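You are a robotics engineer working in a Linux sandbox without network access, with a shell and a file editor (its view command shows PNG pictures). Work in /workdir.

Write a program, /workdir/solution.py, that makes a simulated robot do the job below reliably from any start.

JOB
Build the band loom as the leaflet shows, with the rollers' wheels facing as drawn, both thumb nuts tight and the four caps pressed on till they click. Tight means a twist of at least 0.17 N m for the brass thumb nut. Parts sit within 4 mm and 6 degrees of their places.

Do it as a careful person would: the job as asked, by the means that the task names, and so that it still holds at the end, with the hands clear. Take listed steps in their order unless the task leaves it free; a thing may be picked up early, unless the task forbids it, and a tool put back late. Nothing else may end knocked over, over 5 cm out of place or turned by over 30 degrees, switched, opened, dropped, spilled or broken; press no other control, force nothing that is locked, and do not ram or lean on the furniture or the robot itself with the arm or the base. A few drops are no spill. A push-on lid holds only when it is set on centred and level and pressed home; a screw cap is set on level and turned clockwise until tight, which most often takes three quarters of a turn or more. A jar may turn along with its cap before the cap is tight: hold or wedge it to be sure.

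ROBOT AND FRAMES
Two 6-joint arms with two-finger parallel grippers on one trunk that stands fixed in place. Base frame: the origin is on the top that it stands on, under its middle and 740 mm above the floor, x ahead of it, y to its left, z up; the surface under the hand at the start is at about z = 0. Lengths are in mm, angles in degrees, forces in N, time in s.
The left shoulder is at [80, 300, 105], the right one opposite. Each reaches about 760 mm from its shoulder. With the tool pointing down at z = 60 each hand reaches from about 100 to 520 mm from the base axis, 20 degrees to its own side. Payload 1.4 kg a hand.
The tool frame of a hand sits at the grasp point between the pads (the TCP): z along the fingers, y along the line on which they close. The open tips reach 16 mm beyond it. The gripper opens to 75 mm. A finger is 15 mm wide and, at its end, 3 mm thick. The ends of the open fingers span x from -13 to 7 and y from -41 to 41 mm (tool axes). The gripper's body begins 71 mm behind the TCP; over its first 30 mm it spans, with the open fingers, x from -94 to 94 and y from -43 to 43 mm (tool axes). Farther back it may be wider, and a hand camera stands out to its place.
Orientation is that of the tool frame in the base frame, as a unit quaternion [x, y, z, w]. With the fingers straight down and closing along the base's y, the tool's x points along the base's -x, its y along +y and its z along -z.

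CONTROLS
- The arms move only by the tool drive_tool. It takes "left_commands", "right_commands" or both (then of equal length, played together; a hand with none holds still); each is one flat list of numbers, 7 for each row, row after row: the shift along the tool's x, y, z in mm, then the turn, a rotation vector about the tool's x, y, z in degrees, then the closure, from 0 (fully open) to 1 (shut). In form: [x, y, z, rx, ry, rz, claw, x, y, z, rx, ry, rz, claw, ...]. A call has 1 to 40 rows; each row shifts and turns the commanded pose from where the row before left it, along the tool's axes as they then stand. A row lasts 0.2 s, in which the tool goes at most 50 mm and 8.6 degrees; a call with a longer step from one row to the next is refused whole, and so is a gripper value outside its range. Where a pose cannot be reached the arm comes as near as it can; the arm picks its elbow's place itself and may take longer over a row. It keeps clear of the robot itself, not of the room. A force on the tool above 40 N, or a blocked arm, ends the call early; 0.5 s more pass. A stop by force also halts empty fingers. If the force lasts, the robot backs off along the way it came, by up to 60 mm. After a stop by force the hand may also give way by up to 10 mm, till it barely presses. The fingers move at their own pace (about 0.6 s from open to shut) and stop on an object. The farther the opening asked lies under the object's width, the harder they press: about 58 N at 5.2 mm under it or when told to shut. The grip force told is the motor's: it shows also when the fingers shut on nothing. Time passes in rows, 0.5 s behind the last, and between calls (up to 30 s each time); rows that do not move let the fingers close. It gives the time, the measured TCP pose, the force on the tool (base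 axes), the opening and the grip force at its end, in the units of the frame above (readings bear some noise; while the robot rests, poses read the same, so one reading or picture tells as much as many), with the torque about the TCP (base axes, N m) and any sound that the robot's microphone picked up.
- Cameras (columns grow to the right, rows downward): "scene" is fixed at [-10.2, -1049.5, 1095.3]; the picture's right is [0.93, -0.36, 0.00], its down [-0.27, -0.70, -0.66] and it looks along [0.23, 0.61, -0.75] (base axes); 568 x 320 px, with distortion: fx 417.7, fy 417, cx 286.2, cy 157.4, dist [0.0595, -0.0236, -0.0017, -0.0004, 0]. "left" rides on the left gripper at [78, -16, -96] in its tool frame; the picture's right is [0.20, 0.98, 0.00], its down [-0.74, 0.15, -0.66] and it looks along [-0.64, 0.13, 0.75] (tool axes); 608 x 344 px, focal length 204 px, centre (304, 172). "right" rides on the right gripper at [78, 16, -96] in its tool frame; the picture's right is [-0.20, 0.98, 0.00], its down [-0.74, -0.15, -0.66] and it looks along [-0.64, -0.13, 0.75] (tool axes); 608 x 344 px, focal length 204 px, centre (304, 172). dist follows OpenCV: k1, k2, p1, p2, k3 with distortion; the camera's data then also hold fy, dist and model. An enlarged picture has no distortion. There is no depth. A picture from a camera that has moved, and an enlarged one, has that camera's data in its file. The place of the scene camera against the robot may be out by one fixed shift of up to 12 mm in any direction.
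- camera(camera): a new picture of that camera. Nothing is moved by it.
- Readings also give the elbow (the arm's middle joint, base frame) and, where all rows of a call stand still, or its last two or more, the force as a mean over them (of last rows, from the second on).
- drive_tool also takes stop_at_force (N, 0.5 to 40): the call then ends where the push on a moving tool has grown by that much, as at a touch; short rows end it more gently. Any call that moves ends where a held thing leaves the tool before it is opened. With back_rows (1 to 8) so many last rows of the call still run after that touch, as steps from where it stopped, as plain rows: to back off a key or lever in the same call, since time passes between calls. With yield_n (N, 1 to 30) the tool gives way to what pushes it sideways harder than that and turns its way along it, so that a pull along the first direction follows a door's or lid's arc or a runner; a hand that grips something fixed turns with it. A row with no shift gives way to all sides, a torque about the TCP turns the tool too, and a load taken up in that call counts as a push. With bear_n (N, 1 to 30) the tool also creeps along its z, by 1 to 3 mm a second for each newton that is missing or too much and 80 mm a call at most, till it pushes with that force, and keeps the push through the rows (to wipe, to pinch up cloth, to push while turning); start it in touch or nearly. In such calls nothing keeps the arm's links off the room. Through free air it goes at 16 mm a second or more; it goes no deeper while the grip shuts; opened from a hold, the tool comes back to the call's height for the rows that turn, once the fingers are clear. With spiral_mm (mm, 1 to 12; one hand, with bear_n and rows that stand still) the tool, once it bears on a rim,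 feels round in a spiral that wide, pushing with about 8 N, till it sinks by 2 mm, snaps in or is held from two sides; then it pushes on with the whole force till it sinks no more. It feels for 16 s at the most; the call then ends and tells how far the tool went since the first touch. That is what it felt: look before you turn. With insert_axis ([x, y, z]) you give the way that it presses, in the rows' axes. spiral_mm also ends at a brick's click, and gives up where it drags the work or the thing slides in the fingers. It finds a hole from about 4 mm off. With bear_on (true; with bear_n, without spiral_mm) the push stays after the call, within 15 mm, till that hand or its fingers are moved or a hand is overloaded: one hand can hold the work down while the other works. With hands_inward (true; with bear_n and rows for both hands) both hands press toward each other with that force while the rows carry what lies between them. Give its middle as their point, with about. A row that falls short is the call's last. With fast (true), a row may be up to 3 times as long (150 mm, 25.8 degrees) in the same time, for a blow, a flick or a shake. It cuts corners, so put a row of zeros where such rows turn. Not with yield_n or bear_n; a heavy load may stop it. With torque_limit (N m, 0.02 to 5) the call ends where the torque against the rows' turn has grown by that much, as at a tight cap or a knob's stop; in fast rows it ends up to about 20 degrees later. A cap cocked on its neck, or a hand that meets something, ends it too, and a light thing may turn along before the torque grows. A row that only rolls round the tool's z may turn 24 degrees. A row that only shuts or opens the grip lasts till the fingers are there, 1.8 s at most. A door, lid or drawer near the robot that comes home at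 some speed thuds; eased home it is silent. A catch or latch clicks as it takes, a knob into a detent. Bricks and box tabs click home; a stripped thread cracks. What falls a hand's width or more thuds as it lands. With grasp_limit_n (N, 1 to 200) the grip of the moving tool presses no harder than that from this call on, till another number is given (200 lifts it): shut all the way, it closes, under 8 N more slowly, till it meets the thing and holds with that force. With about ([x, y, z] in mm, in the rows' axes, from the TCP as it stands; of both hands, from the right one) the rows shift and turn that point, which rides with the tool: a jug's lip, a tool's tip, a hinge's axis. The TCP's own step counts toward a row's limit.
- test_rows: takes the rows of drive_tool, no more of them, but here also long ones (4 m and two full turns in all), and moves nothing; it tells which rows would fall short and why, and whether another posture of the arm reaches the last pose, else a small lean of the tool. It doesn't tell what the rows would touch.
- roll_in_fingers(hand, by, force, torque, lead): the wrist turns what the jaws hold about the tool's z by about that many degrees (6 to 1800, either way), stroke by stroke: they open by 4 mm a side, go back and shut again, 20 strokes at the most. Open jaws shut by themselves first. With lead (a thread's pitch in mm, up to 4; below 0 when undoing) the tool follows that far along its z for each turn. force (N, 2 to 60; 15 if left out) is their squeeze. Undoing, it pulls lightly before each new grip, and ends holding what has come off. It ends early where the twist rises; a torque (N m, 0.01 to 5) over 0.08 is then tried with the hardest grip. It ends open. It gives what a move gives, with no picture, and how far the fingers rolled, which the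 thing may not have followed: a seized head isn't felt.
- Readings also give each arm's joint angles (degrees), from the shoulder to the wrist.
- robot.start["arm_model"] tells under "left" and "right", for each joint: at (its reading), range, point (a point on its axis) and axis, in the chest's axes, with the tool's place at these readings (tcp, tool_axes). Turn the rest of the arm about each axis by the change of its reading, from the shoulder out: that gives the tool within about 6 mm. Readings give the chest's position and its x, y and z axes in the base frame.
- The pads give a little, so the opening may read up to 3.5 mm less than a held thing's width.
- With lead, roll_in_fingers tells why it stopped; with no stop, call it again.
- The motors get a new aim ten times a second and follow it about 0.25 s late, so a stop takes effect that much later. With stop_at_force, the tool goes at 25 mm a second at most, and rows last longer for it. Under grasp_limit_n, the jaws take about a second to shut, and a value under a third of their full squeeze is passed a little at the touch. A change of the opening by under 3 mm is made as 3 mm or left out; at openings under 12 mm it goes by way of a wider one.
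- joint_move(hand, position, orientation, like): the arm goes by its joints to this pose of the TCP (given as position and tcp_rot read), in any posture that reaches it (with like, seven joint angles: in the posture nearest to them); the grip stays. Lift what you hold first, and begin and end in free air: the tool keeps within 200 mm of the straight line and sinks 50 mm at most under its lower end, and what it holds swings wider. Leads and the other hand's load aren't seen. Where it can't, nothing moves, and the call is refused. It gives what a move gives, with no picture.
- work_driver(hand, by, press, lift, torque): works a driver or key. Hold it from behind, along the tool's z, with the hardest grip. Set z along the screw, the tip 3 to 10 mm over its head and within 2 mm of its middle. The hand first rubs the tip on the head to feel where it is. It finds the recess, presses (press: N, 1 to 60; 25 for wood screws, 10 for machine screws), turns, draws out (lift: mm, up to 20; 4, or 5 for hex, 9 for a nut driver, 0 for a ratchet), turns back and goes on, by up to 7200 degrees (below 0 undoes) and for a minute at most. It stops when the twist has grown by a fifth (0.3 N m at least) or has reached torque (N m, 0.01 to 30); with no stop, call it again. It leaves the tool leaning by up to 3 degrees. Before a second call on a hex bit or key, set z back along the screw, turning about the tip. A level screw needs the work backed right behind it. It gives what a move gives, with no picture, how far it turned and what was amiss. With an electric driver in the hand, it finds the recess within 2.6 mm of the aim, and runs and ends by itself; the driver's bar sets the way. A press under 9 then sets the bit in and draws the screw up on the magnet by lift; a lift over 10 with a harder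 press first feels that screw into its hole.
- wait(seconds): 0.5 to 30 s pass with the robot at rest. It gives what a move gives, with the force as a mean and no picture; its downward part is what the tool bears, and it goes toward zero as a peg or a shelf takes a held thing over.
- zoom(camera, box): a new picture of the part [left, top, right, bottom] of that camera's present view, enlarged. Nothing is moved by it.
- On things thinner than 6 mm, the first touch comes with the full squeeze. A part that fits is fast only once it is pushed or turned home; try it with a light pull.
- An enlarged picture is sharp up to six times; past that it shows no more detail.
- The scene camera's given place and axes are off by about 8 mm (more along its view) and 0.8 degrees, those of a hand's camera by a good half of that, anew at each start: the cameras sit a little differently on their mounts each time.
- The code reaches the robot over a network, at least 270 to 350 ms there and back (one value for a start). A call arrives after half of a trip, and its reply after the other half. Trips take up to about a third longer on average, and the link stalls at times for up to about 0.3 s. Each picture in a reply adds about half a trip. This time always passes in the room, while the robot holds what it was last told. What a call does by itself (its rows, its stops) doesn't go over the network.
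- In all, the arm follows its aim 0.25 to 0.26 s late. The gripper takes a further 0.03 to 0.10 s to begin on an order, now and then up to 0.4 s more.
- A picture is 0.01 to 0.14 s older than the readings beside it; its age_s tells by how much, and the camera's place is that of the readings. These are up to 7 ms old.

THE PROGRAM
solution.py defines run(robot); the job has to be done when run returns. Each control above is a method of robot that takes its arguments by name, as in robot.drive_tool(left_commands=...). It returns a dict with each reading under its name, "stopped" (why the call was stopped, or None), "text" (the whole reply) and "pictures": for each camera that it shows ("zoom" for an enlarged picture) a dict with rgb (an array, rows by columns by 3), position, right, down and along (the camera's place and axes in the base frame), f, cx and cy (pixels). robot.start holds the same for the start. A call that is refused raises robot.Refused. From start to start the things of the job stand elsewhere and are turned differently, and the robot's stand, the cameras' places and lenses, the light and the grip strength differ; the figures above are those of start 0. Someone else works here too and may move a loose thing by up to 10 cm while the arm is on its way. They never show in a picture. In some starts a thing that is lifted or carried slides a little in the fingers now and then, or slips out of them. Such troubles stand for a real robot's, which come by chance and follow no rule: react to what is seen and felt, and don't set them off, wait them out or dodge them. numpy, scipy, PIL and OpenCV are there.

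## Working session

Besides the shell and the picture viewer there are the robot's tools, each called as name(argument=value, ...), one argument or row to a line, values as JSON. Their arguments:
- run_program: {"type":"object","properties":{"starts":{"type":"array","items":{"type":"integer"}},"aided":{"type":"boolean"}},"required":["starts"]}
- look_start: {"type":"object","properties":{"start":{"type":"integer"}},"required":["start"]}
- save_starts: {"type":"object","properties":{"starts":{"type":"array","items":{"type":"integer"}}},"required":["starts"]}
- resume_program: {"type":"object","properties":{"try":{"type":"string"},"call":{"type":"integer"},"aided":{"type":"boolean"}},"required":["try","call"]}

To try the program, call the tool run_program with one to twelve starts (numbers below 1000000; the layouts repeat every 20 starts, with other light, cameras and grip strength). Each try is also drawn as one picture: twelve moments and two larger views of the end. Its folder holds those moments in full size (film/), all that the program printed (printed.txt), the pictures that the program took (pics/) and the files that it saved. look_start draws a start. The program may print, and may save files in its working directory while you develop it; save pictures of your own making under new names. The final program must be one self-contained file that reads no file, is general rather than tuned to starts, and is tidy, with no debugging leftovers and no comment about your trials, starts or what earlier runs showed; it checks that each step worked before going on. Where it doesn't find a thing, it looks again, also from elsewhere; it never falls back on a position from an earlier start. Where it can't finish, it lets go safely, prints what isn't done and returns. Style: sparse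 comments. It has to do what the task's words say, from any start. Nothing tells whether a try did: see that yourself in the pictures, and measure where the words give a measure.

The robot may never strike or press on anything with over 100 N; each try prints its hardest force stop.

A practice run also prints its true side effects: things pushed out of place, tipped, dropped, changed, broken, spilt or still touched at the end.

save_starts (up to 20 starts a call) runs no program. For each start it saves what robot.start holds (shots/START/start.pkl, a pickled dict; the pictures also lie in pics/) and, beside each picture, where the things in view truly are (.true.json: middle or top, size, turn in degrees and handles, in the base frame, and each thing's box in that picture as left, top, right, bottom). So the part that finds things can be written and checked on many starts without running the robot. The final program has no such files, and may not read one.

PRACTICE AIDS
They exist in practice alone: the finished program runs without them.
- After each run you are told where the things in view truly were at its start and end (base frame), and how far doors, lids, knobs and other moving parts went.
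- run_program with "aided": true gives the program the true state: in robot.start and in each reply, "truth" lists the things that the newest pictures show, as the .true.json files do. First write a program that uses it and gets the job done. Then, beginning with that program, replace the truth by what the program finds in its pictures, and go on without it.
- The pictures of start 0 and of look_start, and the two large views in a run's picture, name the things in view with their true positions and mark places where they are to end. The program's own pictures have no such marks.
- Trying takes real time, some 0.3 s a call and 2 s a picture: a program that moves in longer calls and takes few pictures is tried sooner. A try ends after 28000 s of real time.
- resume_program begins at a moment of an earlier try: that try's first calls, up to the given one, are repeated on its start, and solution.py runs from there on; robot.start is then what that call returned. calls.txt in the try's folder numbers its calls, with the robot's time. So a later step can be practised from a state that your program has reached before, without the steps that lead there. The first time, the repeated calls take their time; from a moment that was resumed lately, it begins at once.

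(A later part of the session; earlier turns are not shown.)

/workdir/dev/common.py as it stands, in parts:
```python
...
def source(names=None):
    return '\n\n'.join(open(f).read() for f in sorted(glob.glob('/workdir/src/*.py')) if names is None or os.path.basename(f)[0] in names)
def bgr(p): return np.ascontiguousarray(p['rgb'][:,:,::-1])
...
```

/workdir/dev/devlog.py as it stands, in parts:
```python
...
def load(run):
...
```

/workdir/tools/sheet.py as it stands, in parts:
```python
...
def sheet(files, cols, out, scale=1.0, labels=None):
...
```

View /workdir/view/a.png

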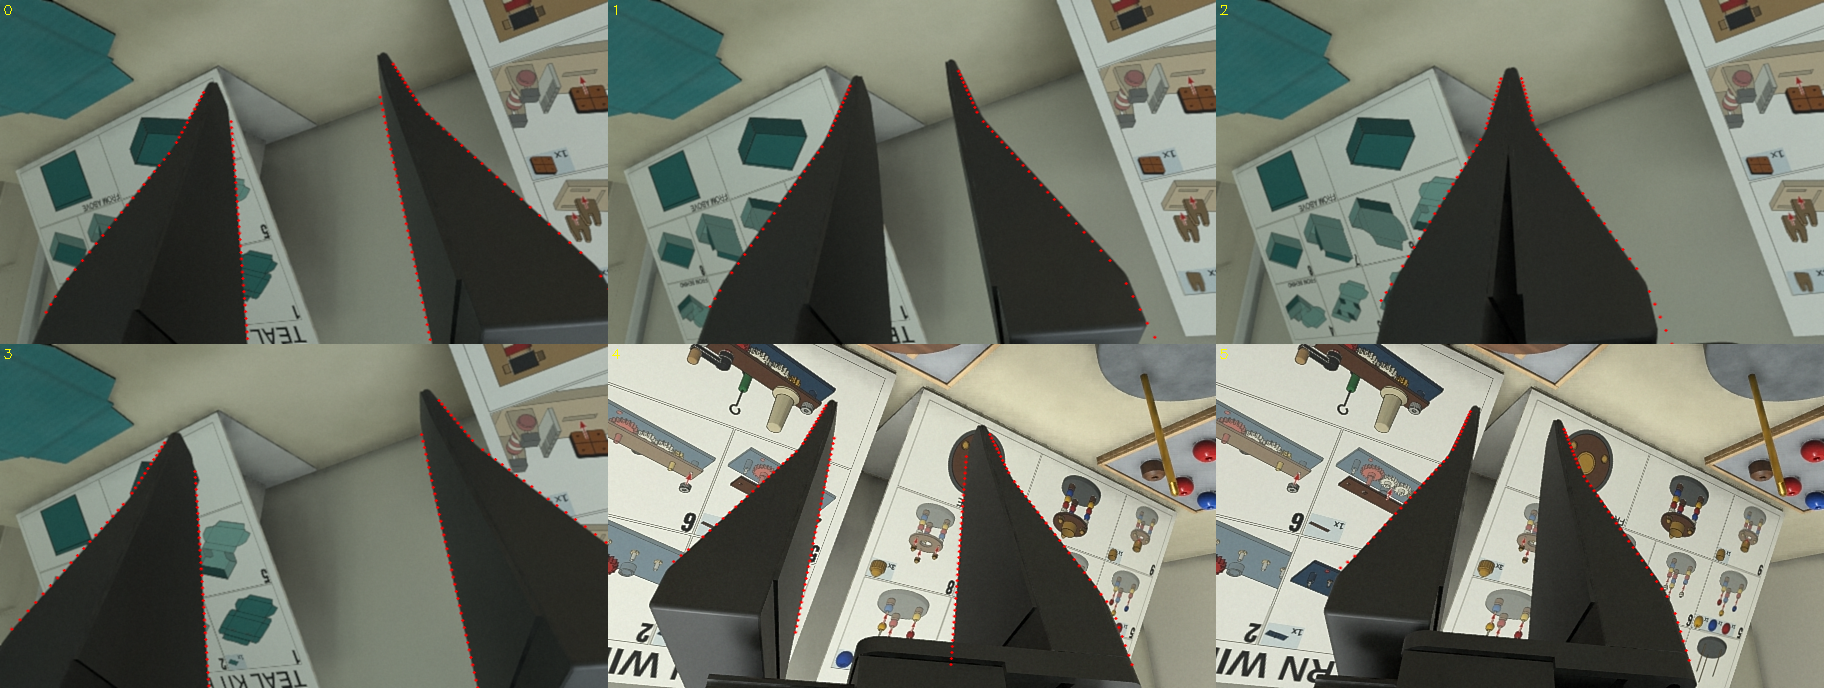

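```bash
cd /workdir && ls . src dev tools runs view && cat src/a_geom.py && cat src/b_vision.py
```

```text
.:
dev
pics
runs
shots
solution.py
src
start0
tools
view

dev:
__pycache__
common.py
devlog.py
kin.py
t1.py
t2.py
t3.py
t4.py
t5.py
t6.py

runs:
002_start1
003_start7
004_start7
005_start2
005_start7
006_start1
007_start2
008_start11
008_start7
009_start13
009_start4

src:
a_geom.py
b_vision.py

tools:
sheet.py

view:
008_start11.pkl
008_start11.png
008_start11b.pkl
008_start7.pkl
008_start7.png
008_start7b.pkl
a.png
b.png
sc1.png
sc2.png
"""Builds the band loom with two arms, steering by the hand cameras. Units: mm, degrees, N."""
import itertools

import cv2
import numpy as np
from scipy.ndimage import gaussian_filter1d
from scipy.optimize import least_squares
from scipy.spatial import ConvexHull
from scipy.spatial.transform import Rotation

X, Y, Z = np.eye(3)
DOWN = np.diag([-1.0, 1.0, -1.0])


def rot(axis, degrees):
    return cv2.Rodrigues(np.asarray(axis, float) * np.radians(degrees))[0]


def rotvec(R):
    return Rotation.from_matrix(R[:3, :3]).as_rotvec(degrees=True)


def pose(p=(0, 0, 0), R=np.eye(3)):
    T = np.eye(4)
    T[:3, :3], T[:3, 3] = R, p
    return T


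def flat(x, y, z, yaw):
    return pose((x, y, z), rot(Z, yaw))


def twist(v):
    return pose(v[:3], rot(v[3:6], 1))


def inv(T):
    return pose(-T[:3, :3].T @ T[:3, 3], T[:3, :3].T)


def apply(T, points):
    return np.asarray(points, float) @ T[:3, :3].T + T[:3, 3]


def shifted(T, d):
    return pose(T[:3, 3] + d, T[:3, :3])


def norm(v):
    return np.linalg.norm(v, axis=-1)


def wrap(a, period=360):
    return (a + period / 2) % period - period / 2


def yaw_of(T):
    return np.degrees(np.arctan2(T[1, 0], T[0, 0]))


def tilt_of(T):
    return np.degrees(np.arccos(np.clip(T[2, 2], -1, 1)))


def gap(A, B):
    return norm(A[:3, 3] - B[:3, 3]), norm(rotvec(A[:3, :3].T @ B[:3, :3]))


def blend(A, B, t):
    R = A[:3, :3] @ rot(rotvec(A[:3, :3].T @ B[:3, :3]), t)
    return pose(A[:3, 3] + t * (B[:3, 3] - A[:3, 3]), R)


class Chain:
    """Kinematics of one arm, with the link sizes taken from robot.start["arm_model"]."""

    def __init__(self, model, chest):
        T, points, axes = np.eye(4), [], []
        for i, zero in ((0, 0), (1, 0), (3, 90), (4, 90), (5, 90), (6, 0)):
            axis, point = T[:3, :3] @ model["axis"][i], apply(T, model["point"][i])
            points.append(point + chest)
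            axes.append(axis)
            R = rot(axis, zero - model["at"][i])
            T = pose(point - R @ point, R) @ T
        self.sign = np.sign(axes[0][2])
        self.foot = points[0] * (1, 1, 0)
        wrist = np.array([points[5][0], points[0][1], points[4][2]])
        joints = [self.foot, points[1], points[2], points[3], wrist, apply(T, model["tcp"]) + chest]
        self.links = np.diff(joints, axis=0) * (1, 0, 1)
        self.range = np.delete(np.array(model["range"], float), 2, axis=0)

    def frames(self, q):
        s = self.sign
        turns = [rot(Z, s * q[0]), rot(Y, q[1]), rot(Y, q[2] - 90), rot(Y, q[3] - 90),
                 rot(X, s * (90 - q[4])) @ rot(Z, -s * q[5])]
        R, points = np.eye(3), [self.foot]
        for turn, link in zip(turns, self.links):
            R = R @ turn
            points.append(points[-1] + R @ link)
        return np.array(points), pose(points[-1], R @ DOWN)

    def fk(self, q):
        return self.frames(q)[1]

    def ik(self, T):
        s, (shoulder, upper, fore, drop, tool) = self.sign, self.links
        R = T[:3, :3] @ DOWN
        wrist = T[:3, 3] - R @ tool - self.foot
        yaw = np.degrees(np.arctan2(wrist[1], wrist[0]))
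        R = rot(Z, -yaw) @ R
        pitch = np.degrees(np.arctan2(R[0, 2], R[2, 2]))
        side = np.degrees(np.arcsin(np.clip(-R[1, 2], -1, 1)))
        roll = np.degrees(np.arctan2(R[1, 0], R[1, 1]))
        r, _, h = rot(Z, -yaw) @ wrist - rot(Y, pitch) @ drop - shoulder
        a, b, c = norm(upper), norm(fore), np.hypot(r, h)
        if not abs(a - b) + 1 < c < a + b - 0.01:
            return None
        lean = np.degrees(np.arctan2(r, h) - np.arccos((a * a + c * c - b * b) / (2 * a * c)))
        bend = np.degrees(np.arccos((c * c - a * a - b * b) / (2 * a * b)) + np.arctan2(fore[2], fore[0]))
        return np.array([s * yaw, lean, bend, pitch + 180 - lean - bend, 90 - s * side, -s * roll])

    def margin(self, q):
        """Degrees left to the nearest joint stop; the stretched elbow counts as one."""
        if q is None:
            return -90.0
        return min((q - self.range[:, 0]).min(), (self.range[:, 1] - q).min(), (q[2] - 25) / 2)
class Shape:
    """Edges to look for in pictures, and convex solids that hide things or must be avoided."""

    def __init__(self, step=3.0):
        self.step, self.edges, self.rods, self.solids = step, np.zeros((0, 5, 3)), [], []

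    def line(self, a, b, face1, face2, bright=(0, 0, 0), trim=1.0):
        a, b = np.asarray(a, float), np.asarray(b, float)
        length = norm(b - a)
        count = max(1, round((length - 2 * trim) / self.step))
        for t in trim + (np.arange(count) + 0.5) / count * (length - 2 * trim):
            row = [a + (b - a) * t / length, (b - a) / length, face1, face2, bright]
            self.edges = np.concatenate([self.edges, [row]])
        return self

    def solid(self, points):
        hull = ConvexHull(points)
        self.solids.append((np.unique(hull.equations.round(5), axis=0), hull.points[hull.vertices]))
        return self

    def prism(self, outline, low, high, frame=np.eye(3), convex=True):
        """An anticlockwise outline in the frame's xy plane, drawn out along its z."""
        ends = [np.c_[outline, np.full(len(outline), h)] @ frame.T for h in (low, high)]
        axis = frame[:, 2]
        sides = np.cross(np.roll(ends[0], -1, axis=0) - ends[0], axis)
        sides /= norm(sides)[:, None]
        for i, side in enumerate(sides):
            for ring, face in zip(ends, (-axis, axis)):
                self.line(ring[i], ring[(i + 1) % len(ring)], side, face)
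            if side @ sides[i - 1] < 0.8:
                self.line(ends[0][i], ends[1][i], side, sides[i - 1])
        return self.solid(np.concatenate(ends)) if convex else self

    def box(self, x, y, low, high, at=(0, 0)):
        return self.prism(rectangle(x, y) + at, low, high)

    def opening(self, outline, height, frame=np.eye(3)):
        """The rim of a hole in the face at this height; the face is brighter than the hole."""
        ring, up = np.c_[outline, np.full(len(outline), height)] @ frame.T, frame[:, 2]
        for a, b in zip(ring, np.roll(ring, -1, axis=0)):
            self.line(a, b, up, up, np.cross(b - a, up), trim=min(1.0, norm(b - a) / 4))
        return self

    def rod(self, radius, low, high, frame=np.eye(3), at=(0, 0), rims=(True, True), bevel=0.0):
        count = int(np.clip(2 * np.pi * radius / self.step, 12, 40))
        axis, centre = frame[:, 2], frame @ (*at, 0)
        out = np.c_[circle(1, count), np.zeros(count)] @ frame.T
        for h, sign, rim in zip((low, high), (-1, 1), rims):
            for r in out if rim else ():
                point = centre + r * (radius - bevel) + axis * (h - sign * bevel)
                self.edges = np.concatenate([self.edges, [[point, np.cross(axis, r), r, sign * axis, 0 * r]]])
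        self.rods.append((centre + axis * (low + 1.5), centre + axis * (high - 1.5), radius))
        ring = np.c_[circle(radius - bevel, 12), np.zeros(12)] @ frame.T + centre
        return self.solid(np.concatenate([ring + axis * (low + bevel), ring + axis * (high - bevel)]))

    def seen_from(self, eye):
        """Points, directions and bright sides of the edges that face the eye."""
        point, along, face1, face2, bright = self.edges.transpose(1, 0, 2)
        ray = (eye - point) / norm(eye - point)[:, None]
        c1, c2 = (ray * face1).sum(1), (ray * face2).sum(1)
        keep = (np.maximum(c1, c2) > 0.05) & ((np.minimum(c1, c2) < 0.02) | (np.minimum(c1, c2) > 0.15))
        found = [np.stack([point, along, bright], 1)[keep]]
        for a, b, radius in self.rods:
            axis = (b - a) / norm(b - a)
            out = eye - a - axis * (axis @ (eye - a))
            c = radius / max(norm(out), radius)
            for sign in (-1, 1):
                r = (c * out + sign * np.sqrt(1 - c * c) * np.cross(axis, out)) / norm(out) * radius
                found.append([[p + r, axis, 0 * r] for p in np.linspace(a, b, 1 + int(norm(b - a) / self.step))])
        found = np.concatenate(found)
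        return found[~self.hides(eye, found[:, 0], -0.15)]

    def hides(self, eye, points, grow=0.0):
        hidden = np.zeros(len(points), bool)
        for planes, _ in self.solids:
            start = points @ planes[:, :3].T + planes[:, 3] - grow
            rate = (eye - points) @ planes[:, :3].T
            t = -start / np.where(abs(rate) < 1e-9, 1e-9, rate)
            enter, leave = np.where(rate < 0, t, 0).max(1), np.where(rate >= 0, t, 1).min(1)
            hidden |= np.maximum(enter, 0) < np.minimum(leave, 1)
        return hidden

    def distance(self, points):
        return np.min([(points @ p[:, :3].T + p[:, 3]).max(1) for p, _ in self.solids], axis=0)

    def corners(self):
        return np.concatenate([corners for _, corners in self.solids])


def rectangle(x, y):
    return np.array([(-x, -y), (x, -y), (x, y), (-x, y)]) / 2


def circle(radius, count):
    a = np.arange(count) * 2 * np.pi / count
    return radius * np.c_[np.cos(a), np.sin(a)]


class Picture:
    def __init__(self, data):
        self.rgb = np.asarray(data["rgb"], np.float32)
        self.f, self.centre = data["f"], np.array([data["cx"], data["cy"]]) - 0.5
        self.size = np.array(self.rgb.shape[1::-1])

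    def project(self, points):
        return points[..., :2] / np.maximum(points[..., 2:], 1) * self.f + self.centre

    def rays(self, pixels):
        return np.c_[(np.atleast_2d(pixels) - self.centre) / self.f, np.ones(len(np.atleast_2d(pixels)))]

    def inside(self, pixels, border=3):
        return ((pixels > border) & (pixels < self.size - 1 - border)).all(-1)

    def sample(self, pixels, image=None):
        p = pixels.astype(np.float32)
        return cv2.remap(self.rgb if image is None else image, p[..., 0], p[..., 1], cv2.INTER_LINEAR,
                         borderMode=cv2.BORDER_REPLICATE)

    def edge_peaks(self, pixels, normal, polarity, reach):
        """Strength and sub-pixel place of the colour steps along each normal."""
        s = np.arange(-reach - 4, reach + 5)
        line = pixels[:, None] + s[None, :, None] * normal[:, None]
        along = normal[:, None, ::-1] * (1, -1)
        profile = sum(self.sample(line + k * along) for k in (-2, -1, 0, 1, 2)) / 5
        slope = gaussian_filter1d(profile, 0.9, axis=1, order=1)
        light = slope.mean(2)
        size = np.sqrt(light ** 2 + 2 * ((slope - light[..., None]) ** 2).sum(2))
        level = gaussian_filter1d(profile.mean(2), 2.5, axis=1) + 40
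        before, here, after = size[:, 3:-5], size[:, 4:-4], size[:, 5:-3]
        peak = (here > before) & (here >= after) & (light[:, 4:-4] * polarity[:, None] >= 0)
        contrast = here / level[:, 4:-4]
        strength = peak * np.clip((contrast - 0.008) / (contrast + 0.02), 0, 1)
        return strength, s[4:-4] + peak * (after - before) / (2 * np.maximum(2 * here - before - after, 1e-6))


class Fit:
    """Pose of a shape in the camera's frame, fitted to the edges in pictures from one place.

    spread maps unit noise to twists in the shape's frame and says how far off the guess may be.
    hidden tells which points in the camera's frame other things cover."""

    def __init__(self, pictures, shape, guess, spread, hidden=None, keep=None):
        self.pictures, self.shape, self.hidden, self.keep = pictures, shape, hidden, keep
        self.guess, self.spread, self.pose = guess, spread, guess
        self.x, self.score, self.count = np.zeros(spread.shape[1]), 0.0, 0
        self.cov = spread @ spread.T
        random = np.random.default_rng(0)
        for width in (1.0, 0.25):
            if not self.search(width, random):
                return
        for sigma in (1.5, 1.0, 0.7):
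            if not self.polish(sigma):
                return

    def move(self, x):
        self.x, self.pose = x, self.guess @ twist(self.spread @ x)

    def samples(self, pictures):
        point, along, bright = self.shape.seen_from(inv(self.pose)[:3, 3]).transpose(1, 0, 2)
        P, R = apply(self.pose, point), self.pose[:3, :3]
        free = P[:, 2] > 20
        if self.hidden:
            free &= ~self.hidden(P)
        if self.keep:
            free &= self.keep(point)
        for picture in pictures:
            pixels = picture.project(P)
            tangent = picture.project(P + 0.1 * along @ R.T) - pixels
            use = free & picture.inside(pixels) & (norm(tangent) > 0.02 * picture.f / np.maximum(P[:, 2], 1))
            if use.sum() < 2:
                continue
            free = free & ~use
            p, pixels = P[use], pixels[use]
            normal = tangent[use, ::-1] * (-1, 1) / norm(tangent[use])[:, None]
            push = np.c_[normal, -(normal * p[:, :2]).sum(1) / p[:, 2]] * (picture.f / p[:, 2:]) @ R
            J = np.c_[push, np.radians(np.cross(point[use], push))]
            yield picture, pixels, normal, np.sign((push * bright[use]).sum(1)), J

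    def search(self, width, random):
        """Annealed particle search over the edge responses, widest picture first."""
        found = list(self.samples(self.pictures[::-1] if width == 1 else self.pictures))
        if sum(len(f[1]) for f in found) < 8:
            return False
        J = np.concatenate([f[4] for f in found]) @ self.spread
        reach = int(np.clip(3 * width * np.percentile(norm(J), 80), 5, 70))
        strength = np.concatenate([f[0].edge_peaks(*f[1:4], reach)[0] for f in found])
        some = random.permutation(len(J))[:220]
        J, strength = J[some], strength[some]
        s = np.arange(2 * reach + 1)
        cloud = random.normal(size=(2500, len(self.x))) * width
        cloud[0] = 0
        shape = np.linalg.cholesky(np.linalg.inv(J.T @ J / len(J) + np.eye(len(self.x)) * (reach / width / 8) ** 2))
        for sigma in np.geomspace(max(reach / 8, 1.3), 1.2, 5):
            field = (strength[:, None, :] * np.exp(-0.5 * ((s[:, None] - s) / sigma) ** 2).astype("f")).max(2)
            field = np.pad(field, ((0, 0), (1, 1)))
            place = np.clip(np.rint(cloud @ J.T).astype(int) + reach + 1, 0, 2 * reach + 2)
            score = field[np.arange(len(J)), place].mean(1) - 0.004 * ((cloud + self.x) ** 2).sum(1)
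            best = cloud[np.argsort(-score)[:40]]
            noise = random.normal(size=(1200, len(self.x))) @ shape.T * sigma * 0.6
            cloud = np.concatenate([best, np.repeat(best, 30, axis=0) + noise])
        self.move(self.x + best[0])
        return True

    def polish(self, sigma):
        found = list(self.samples(self.pictures))
        if sum(len(f[1]) for f in found) < 8:
            self.score = 0.0
            return False
        peaks = [f[0].edge_peaks(*f[1:4], 5) for f in found]
        strength, place = (np.concatenate(v) for v in zip(*peaks))
        J = np.concatenate([f[4] for f in found]) @ self.spread
        noise = np.concatenate([np.hypot(1.2, 0.5 * norm(f[4][:, :3])) for f in found])
        rows, step = np.arange(len(J)), np.zeros(len(self.x))
        for _ in range(5):
            off = place - (J @ step)[:, None]
            weight = strength * np.exp(-0.5 * (off / (sigma * noise[:, None] / 1.2)) ** 2)
            k = weight.argmax(1)
            w = weight[rows, k] / noise ** 2
            H = (J.T * w) @ J + np.eye(len(step))
            step = np.linalg.solve(H, (J.T * w) @ place[rows, k] - self.x)
        self.move(self.x + step)
        self.cov = self.spread @ np.linalg.inv(H) @ self.spread.T
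        self.count = len(J)
        self.score = float(((strength > 0.15) & (abs(off) < 0.9 * noise[:, None])).any(1).mean())
        return True
```

```bash
cd /workdir && cat dev/devlog.py dev/common.py tools/sheet.py && cat solution.py && cat dev/t6.py
```

```text
import pickle, os, numpy as np, cv2, time
class Logged:
    """Wraps the robot; appends every call and reply to log.pkl (pictures as PNG)."""
    def __init__(self, robot, first=0):
        self._r=robot; self.start=robot.start; self.Refused=robot.Refused; self.n=first
        self._f=open('log.pkl','wb'); self._put('start',{},robot.start)
    def _put(self,name,kw,r):
        r=dict(r)
        if r.get('pictures'):
            r['pictures']={c:{**p,'rgb':cv2.imencode('.png',np.asarray(p['rgb']))[1]} for c,p in r['pictures'].items()}
        pickle.dump((self.n,name,kw,r),self._f); self._f.flush()
    def note(self,tag,data):
        pickle.dump((self.n,'note',tag,data),self._f); self._f.flush()
    def __getattr__(self,name):
        fn=getattr(self._r,name)
        def call(**kw):
            self.n+=1
            try: r=fn(**kw)
            except self.Refused as e:
                self._put(name,kw,{'refused':str(e)}); raise
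            self._put(name,kw,r); return r
        return call
def load(run):
    out=[]
    with open(os.path.join(run,'log.pkl'),'rb') as f:
        while True:
            try: n,name,kw,r=pickle.load(f)
            except EOFError: break
            if name!='note' and r.get('pictures'):
                for p in r['pictures'].values(): p['rgb']=cv2.imdecode(p['rgb'],1)
            out.append((n,name,kw,r))
    return out
import sys,os,glob,pickle,numpy as np,cv2
sys.path[:0]=['/workdir/dev','/workdir/tools']
import devlog
from sheet import sheet
np.set_printoptions(precision=2,suppress=True,linewidth=170)
def source(names=None):
    return '\n\n'.join(open(f).read() for f in sorted(glob.glob('/workdir/src/*.py')) if names is None or os.path.basename(f)[0] in names)
def bgr(p): return np.ascontiguousarray(p['rgb'][:,:,::-1])
def campose(p):
    T=np.eye(4); T[:3,:3]=np.c_[p['right'],p['down'],p['along']]; T[:3,3]=p['position']; return T
def overlay(pic,shape,T,hidden=None,scale=2,im=None,col=(0,0,255)):
    if im is None: im=cv2.resize(np.ascontiguousarray(pic.rgb[:,:,::-1]).astype(np.uint8),None,fx=scale,fy=scale,interpolation=cv2.INTER_CUBIC)
    e=shape.seen_from(inv(T)[:3,3]); P=apply(T,e[:,0]); ok=P[:,2]>10
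    if hidden: ok&=~hidden(P)
    for u,v in (pic.project(P[ok])+0.5)*scale-0.5:
        if abs(u)<1e4 and abs(v)<1e4: cv2.circle(im,(int(round(u*16)),int(round(v*16))),14,col,-1,cv2.LINE_AA,4)
    return im
def bundle(make,P,free,views,iters=4,reach=5,verbose=True,sig=1.2):
    """views: list of dict(pics,pose,hidden,spread). Refines params and poses."""
    P=dict(P)
    for it in range(iters):
        sh=make(P); dsh=[make({**P,k:P[k]+1e-3}) for k in free]
        H=np.eye(len(free))*0.05; g=np.zeros(len(free)); rs=[]
        for v in views:
            f=Fit.__new__(Fit); f.pictures,f.shape,f.hidden,f.keep=v['pics'],sh,v.get('hidden'),v.get('keep')
            f.guess=f.pose=v['pose']; f.spread=v.get('spread',np.diag([3,3,3,2,2,2.])); f.x=np.zeros(f.spread.shape[1])
            for s in (1.5,1.0): f.polish(s)
            v['pose']=f.pose; eye=inv(f.pose)[:3,3]
            class NH:
                def __init__(s,b): s.__dict__=dict(b.__dict__); s.hides=lambda e,p,g=0: np.zeros(len(p),bool)
            full=lambda b: Shape.seen_from(NH(b),eye)
            e0=full(sh); es=[full(b) for b in dsh]
            if any(len(e)!=len(e0) for e in es): continue
            D=np.stack([(e[:,0]-e0[:,0])/1e-3 for e in es],2)
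            Js=[];r=[];w=[]
            for pic,pix,nrm,pol,J in f.samples(v['pics']):
                allp=pic.project(apply(f.pose,e0[:,0])); idx=[np.argmin(norm(allp-p)) for p in pix]
                st,pl=pic.edge_peaks(pix,nrm,pol,reach); ww=st*np.exp(-0.5*(pl/(sig*(3 if it<iters//2 else 1)))**2); k=ww.argmax(1); a=np.arange(len(k))
                Js.append(np.c_[J@f.spread,np.einsum('ni,nik->nk',J[:,:3],D[idx])]); r.append(pl[a,k]); w.append(ww[a,k])
            if not Js: continue
            J=np.concatenate(Js); r=np.concatenate(r); w=np.concatenate(w); m=f.spread.shape[1]
            A=(J.T*w)@J; b=(J.T*w)@r; A[:m,:m]+=np.eye(m)
            K=A[m:,:m]@np.linalg.inv(A[:m,:m]); H+=A[m:,m:]-K@A[:m,m:]; g+=b[m:]-K@b[:m]; rs.append(np.sqrt((w*r*r).sum()/w.sum()))
        d=np.linalg.solve(H,g)
        for k,x in zip(free,d): P[k]+=x
    if verbose: print('rms %.2f n=%d'%(np.mean(rs),len(rs)),{k:(round(float(P[k]),2),round(float(s),2)) for k,s in zip(free,np.sqrt(np.diag(np.linalg.inv(H))))})
    return P
def darkmask(pic,row=125):
    dark=cv2.dilate((cv2.blur(pic.rgb.max(2),(3,3))<75).astype('u1')*(np.arange(pic.size[1])>row)[:,None].astype('u1'),np.ones((5,5))).astype('f')
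    return lambda P: pic.sample(pic.project(P)[None],dark)[0]>0.5
import sys, cv2, numpy as np
def sheet(files, cols, out, scale=1.0, labels=None):
    ims=[cv2.imread(f) if isinstance(f,str) else f for f in files]
    ims=[cv2.resize(i,None,fx=scale,fy=scale,interpolation=cv2.INTER_CUBIC if scale>1 else cv2.INTER_AREA) if scale!=1 else i for i in ims]
    h=max(i.shape[0] for i in ims); w=max(i.shape[1] for i in ims)
    rows=(len(ims)+cols-1)//cols
    S=np.zeros((rows*h,cols*w,3),np.uint8)
    for k,i in enumerate(ims):
        S[k//cols*h:k//cols*h+i.shape[0],k%cols*w:k%cols*w+i.shape[1]]=i
        t=labels[k] if labels else (files[k].split('/')[-1] if isinstance(files[k],str) else str(k))
        cv2.putText(S,t,(k%cols*w+3,k//cols*h+14),0,0.45,(0,255,255),1)
    cv2.imwrite(out,S)
if __name__=='__main__':
    sheet(sys.argv[4:],int(sys.argv[2]),sys.argv[1],float(sys.argv[3]))
import sys; sys.path.insert(0,'/workdir/dev')
import devlog
exec(open('/workdir/src/a_geom.py').read())
def campose(p): return pose(p['position'],np.c_[p['right'],p['down'],p['along']])
def run(robot):
    robot=devlog.Logged(robot); s=robot.start; truth=s['truth']
    g=[t for t in truth if t['name'].startswith('green cloth')][0]['centre']
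    B=np.array([g[0]-5,g[1]+255,20])
    rng=np.random.default_rng(2)
    def find(n,k=0): return np.array([t for t in truth if n in t['name']][k]['centre'])
    for h,park in (('right',[200,-500,130]),('left',[200,500,130])):
        c=Chain(s['arm_model'][h],np.array(s['chest position']))
        M=inv(pose(s[h+'_position'],Rotation.from_quat(s[h+'_tcp_rot']).as_matrix()))@campose(s['pictures'][h])
        def go(T):
            robot.joint_move(hand=h,position=T[:3,3].tolist(),orientation=Rotation.from_matrix(T[:3,:3]).as_quat().tolist()); robot.wait(seconds=0.5)
        go(c.fk(np.array([-20,10,80,70,90,0.])))
        for cl in (0.33,0.66,1,0):
            robot.drive_tool(**{h+'_commands':[0,0,0,0,0,0,cl]}); robot.note('finger',h); robot.zoom(camera=h,box=[150,115,460,290])
        targets=[('base',B,8)]
        targets+=[('tray',(find('green cloth')+find('red warp'))/2,6),('bar',find('bar'),2),('nut',find('nut'),2),('cap',find('cap',2),3),('stud',B+(0,70,50),3)] if h=='right' else [('post',np.mean([find('post',k) for k in range(3)],0),7),('pack',(find('comb')+find('pack'))/2,5)]
        for tag,P0,count in targets:
          k=0
          for trial in range(200000):
            q=rng.uniform([-50,-10,35,20,40,-105],[85,70,130,85,140,105])
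            T=c.fk(q)
            if not (150 if h=='left' else 130)<T[2,3]<215 or T[0,3]>(470 if h=='right' else 420) or T[0,3]<150: continue
            C=T@M
            if C[2,3]<180 or c.frames(q)[0][3:5,0].max()>490: continue
            P=apply(inv(C),P0); uv=P[:2]/P[2]*203.5+(304,172)
            if not 50<P[2]<290 or not 60<uv[1]<110 or abs(uv[0]-304)>120: continue
            try: go(T)
            except robot.Refused: continue
            robot.note(tag,h); robot.camera(camera=h)
            if tag!='base':
                w=max(102,(240 if tag in('tray','post','pack') else 150)*203.5/P[2]); hh=w*344/608
                u,v=uv[0],max(uv[1],hh/2+1)
                robot.zoom(camera=h,box=[int(u-w/2),int(v-hh/2),int(u+w/2),int(v+hh/2)])
            k+=1
            if k>=count: break
        robot.joint_move(hand=h,position=park,orientation=[0,1,0,0])
exec(open('/workdir/dev/common.py').read()); exec(source('ab'))
def mount(s,h): return inv(pose(s[h+'_position'],Rotation.from_quat(s[h+'_tcp_rot']).as_matrix()))@campose(s['pictures'][h])
def views(run,h):
    L=devlog.load('/workdir/runs/'+run); V=[]
    for i,(n,name,kw,r) in enumerate(L):
        if name=='note' and kw=='finger' and r==h: V.append((L[i-1][3][h+'_opening'],Picture(L[i+1][3]['pictures']['zoom'])))
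    return mount(L[0][3],h),V
M,V=views('009_start13','right')
N=None
picks={1:[[(500,69),(447,78),(388,89),(555,60)],[(553,146),(489,155),(415,164),(626,136)],[(773,348),(671,353),(559,366),N],[N,(699,424),(573,432),N],[(492,106),(441,112),N,(548,101)],[(560,440),(505,440),N,(618,443)]],
 -1:[[(275,107),(322,99),(378,89),(227,116)],[(230,190),(283,183),(350,172),(170,206)],[(72,380),(147,360),(240,345),N],[(44,440),(115,430),(212,415),N],[(296,144),(341,133),N,(249,147)],[(320,440),(366,430),N,(267,446)]]}
Vx={}
for sg,rows in picks.items():
    Vx[sg]=np.array([least_squares(lambda x:np.concatenate([pic.project(apply(inv(M),x+(0,sg*o/2,0)))-(np.array(p)+.5)/1.3+.5 for (o,pic),p in zip(V,row) if p]),[0,0,0.]).x for row in rows])
print(Vx)
SEG=[(0,1),(1,2),(2,3),(4,5)]
def fingers(Vx,o):
    s=Shape(2.0)
    for sg in (1,-1):
        P=Vx[sg]+(0,sg*o/2,0)
        for a,b in SEG:
            if a==4 and o<40: continue
            s.line(P[a],P[b],(.6,0,-.8),(.6,0,-.8),(0,sg*(1 if a<4 else -1),0))
    return s
sets=[views('009_start13','right'),views('009_start4','right'),views('009_start13','left')]
for st in range(20):
    s=pickle.load(open(f'/workdir/shots/{st}/start.pkl','rb'))
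    for h in('left','right'): sets.append((mount(s,h),[(s[h+'_opening'],Picture(s['pictures'][h]))]))
S=np.diag([6,3,7,.3,.3,.3])
def spread(M):
    c=M[:3,3]; S=np.zeros((6,6)); S[:3,:3]=M[:3,:3]@np.diag([2.5,2.5,7])
    for k in range(3): S[3+k,3+k]=.35; S[:3,3+k]=-np.radians(.35)*np.cross(np.eye(3)[k],c)
    return S
poses=[]
for M,V in sets:
    o,pic=V[-1]; f=Fit([pic],fingers(Vx,o),inv(M)@pose((-5,0,6)),spread(M)*1.3); poses.append(f.pose)
for it in range(8):
    x0=np.r_[Vx[1].ravel(),Vx[-1].ravel()]; un=lambda x:{1:x[:18].reshape(6,3),-1:x[18:].reshape(6,3)}
    H=np.eye(36)*0.3; g=np.zeros(36); cache={}; back=[]; rms=[]
    for (M,V),T in zip(sets,poses):
        Js=[];r=[];w=[]
        for o,pic in V:
            o=round(o,1); sh=fingers(Vx,o)
            f=Fit.__new__(Fit); f.shape,f.hidden,f.keep,f.pose=sh,None,None,T
            e0=sh.edges[:,0]; D=np.zeros((len(e0),3,36))
            k0=0
            for si,sg in enumerate((1,-1)):
                P=Vx[sg]+(0,sg*o/2,0)
                for a,b in SEG:
                    if a==4 and o<40: continue
                    n=max(1,round((norm(P[b]-P[a])-2)/2.0)); t=(e0[k0:k0+n]-P[a])@(P[b]-P[a])/norm(P[b]-P[a])**2
                    for c in range(3): D[k0:k0+n,c,si*18+a*3+c]=1-t; D[k0:k0+n,c,si*18+b*3+c]=t
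                    k0+=n
            for _,pix,nrm,pol,J in f.samples([pic]):
                allp=pic.project(apply(T,e0)); idx=[np.argmin(norm(allp-p)) for p in pix]
                st,pl=pic.edge_peaks(pix,nrm,pol,5); ww=st*np.exp(-0.5*(pl/(3 if it<4 else 1))**2); k=ww.argmax(1); a=np.arange(len(k))
                Js.append(np.c_[J@spread(M),np.einsum('ni,nik->nk',J[:,:3],D[idx])]); r.append(pl[a,k]); w.append(ww[a,k]*3)
        J=np.concatenate(Js); r=np.concatenate(r); w=np.concatenate(w); E=M@T; x=np.linalg.solve(spread(M),np.r_[E[:3,3],rotvec(E)])
        A=(J.T*w)@J; b=(J.T*w)@r; A[:6,:6]+=np.eye(6); b[:6]-=x
        K=A[6:,:6]@np.linalg.inv(A[:6,:6]); H+=A[6:,6:]-K@A[:6,6:]; g+=b[6:]-K@b[:6]; back.append((A,b)); rms.append(np.sqrt((w*r*r).sum()/w.sum()))
    d=np.linalg.solve(H,g); Vx=un(x0+d)
    poses=[T@twist(spread(M)@np.linalg.solve(A[:6,:6],b[:6]-A[:6,6:]@d)) for (A,b),T,(M,V) in zip(back,poses,sets)]
    E=np.array([np.r_[inv(T)[:3,3]-M[:3,3],rotvec(inv(T)@inv(M))] for T,(M,V) in zip(poses,sets)])
    m=E[3:,:3].mean(0); Vx={k:v-m for k,v in Vx.items()}; poses=[T@pose(m) for T in poses]
    print(it,np.round(rms[:3],2),np.mean(rms).round(2),np.max(rms).round(2),E[3:].mean(0),E[3:].std(0))
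print(Vx[1].round(1).tolist(),Vx[-1].round(1).tolist()); print(E[[0,1,2,3+14,3+15,3+22,3+23]])
print(np.array([ (inv(T)[:3,3]-M[:3,3])@M[:3,:3] for T,(M,V) in zip(poses,sets)])[3:].std(0))
sheet([overlay(pic,fingers(Vx,o),poses[0],scale=1) for o,pic in sets[0][1]]+[overlay(pic,fingers(Vx,o),poses[2],scale=1) for o,pic in sets[2][1][:2]],3,'/workdir/view/a.png')
```

View /workdir/start0/pics/000_scene.png

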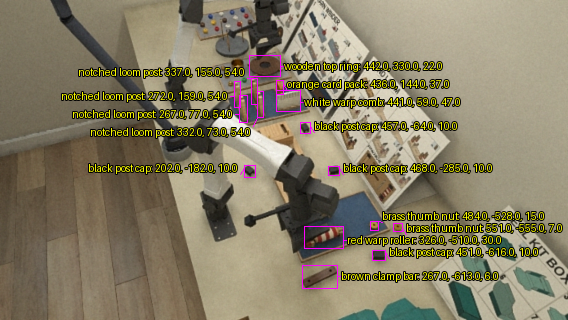

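```bash
cd /workdir && cat > dev/t7.py <<'EOF'
exec(open('/workdir/dev/common.py').read()); exec(source('ab'))
L=devlog.load('/workdir/runs/009_start13')
for t in L[0][3]['truth']: print({k:v for k,v in t.items() if k not in('box',)})
ims={}
for i,(n,name,kw,r) in enumerate(L):
    if name=='note' and kw not in('finger','base'):
        ims.setdefault(kw,[]).append(bgr(L[i+2][3]['pictures']['zoom']))
print({k:(len(v),v[0].shape) for k,v in ims.items()})
sheet(ims['tray'][:4]+ims['bar'],3,'view/a.png'); sheet(ims['nut']+ims['cap'][:2]+ims['stud'][:2],3,'view/b.png'); sheet(ims['post'][:3]+ims['pack'][:3],3,'view/c.png')
EOF
python3 dev/t7.py
```

```text
{'name': 'notched loom post', 'centre': [271.0, 250.0, 54.0], 'size': [50.0, 12.0, 92.0], 'yaw': -92.0, 'tilt': 0, 'foot_top_z': [8.0, 100.0]}
{'name': 'notched loom post', 'centre': [336.0, 248.0, 54.0], 'size': [50.0, 12.0, 92.0], 'yaw': -92.0, 'tilt': 0, 'foot_top_z': [8.0, 100.0]}
{'name': 'notched loom post', 'centre': [333.0, 166.0, 54.0], 'size': [50.0, 12.0, 92.0], 'yaw': -92.0, 'tilt': 0, 'foot_top_z': [8.0, 100.0]}
{'name': 'green cloth roller', 'centre': [326.0, -338.0, 30.0], 'size': [36.0, 124.0, 36.0], 'yaw': -90.0, 'tilt': 8, 'foot_top_z': [10.0, 50.0]}
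{'name': 'red warp roller', 'centre': [326.0, -410.0, 30.0], 'size': [36.0, 124.0, 36.0], 'yaw': -90.0, 'tilt': 8, 'foot_top_z': [10.0, 50.0]}
{'name': 'white warp comb', 'centre': [442.0, 155.0, 47.0], 'size': [8.0, 90.0, 78.0], 'yaw': -92.0, 'tilt': 0, 'foot_top_z': [8.0, 86.0]}
{'name': 'orange card pack', 'centre': [436.0, 239.0, 37.0], 'size': [58.0, 12.0, 58.0], 'yaw': -92.0, 'tilt': 0, 'foot_top_z': [8.0, 66.0]}
{'name': 'brown clamp bar', 'centre': [462.0, -339.0, 14.0], 'size': [22.0, 100.0, 12.0], 'yaw': -90.0, 'tilt': 0, 'foot_top_z': [8.0, 20.0]}
{'name': 'black post cap', 'centre': [486.0, -251.0, 10.0], 'size': [32.0, 22.0, 20.0], 'yaw': -129.0, 'tilt': 0, 'foot_top_z': [0.0, 20.0]}
{'name': 'black post cap', 'centre': [194.0, -150.0, 10.0], 'size': [32.0, 22.0, 20.0], 'yaw': -127.0, 'tilt': 0, 'foot_top_z': [0.0, 20.0]}
{'name': 'black post cap', 'centre': [436.0, -180.0, 10.0], 'size': [32.0, 22.0, 20.0], 'yaw': 65.0, 'tilt': 0, 'foot_top_z': [0.0, 20.0]}
{'name': 'black post cap', 'centre': [486.0, -125.0, 10.0], 'size': [32.0, 22.0, 20.0], 'yaw': -148.0, 'tilt': 0, 'foot_top_z': [0.0, 20.0]}
{'name': 'brass thumb nut', 'centre': [304.0, -520.0, 7.0], 'size': [25.0, 25.0, 13.0], 'yaw': 148.0, 'tilt': 0, 'foot_top_z': [0.0, 13.0]}
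{'name': 'brass thumb nut', 'centre': [494.0, 33.0, 7.0], 'size': [25.0, 25.0, 13.0], 'yaw': -101.0, 'tilt': 0, 'foot_top_z': [0.0, 13.0]}
{'name': 'blue parts board', 'centre': [382.0, -375.0, 16.0], 'size': [160.0, 290.0, 31.0], 'yaw': -90.0, 'tilt': 0, 'foot_top_z': [0.0, 31.0]}
{'name': 'green round bead', 'centre': [332.0, 375.0, 17.0], 'size': [23.0, 23.0, 18.0], 'yaw': -90.0, 'tilt': 0, 'foot_top_z': [8.0, 26.0]}
{'tray': (6, (344, 608, 3)), 'bar': (2, (344, 608, 3)), 'nut': (2, (344, 608, 3)), 'cap': (3, (344, 608, 3)), 'stud': (3, (344, 608, 3)), 'post': (7, (344, 608, 3)), 'pack': (5, (344, 608, 3))}
```

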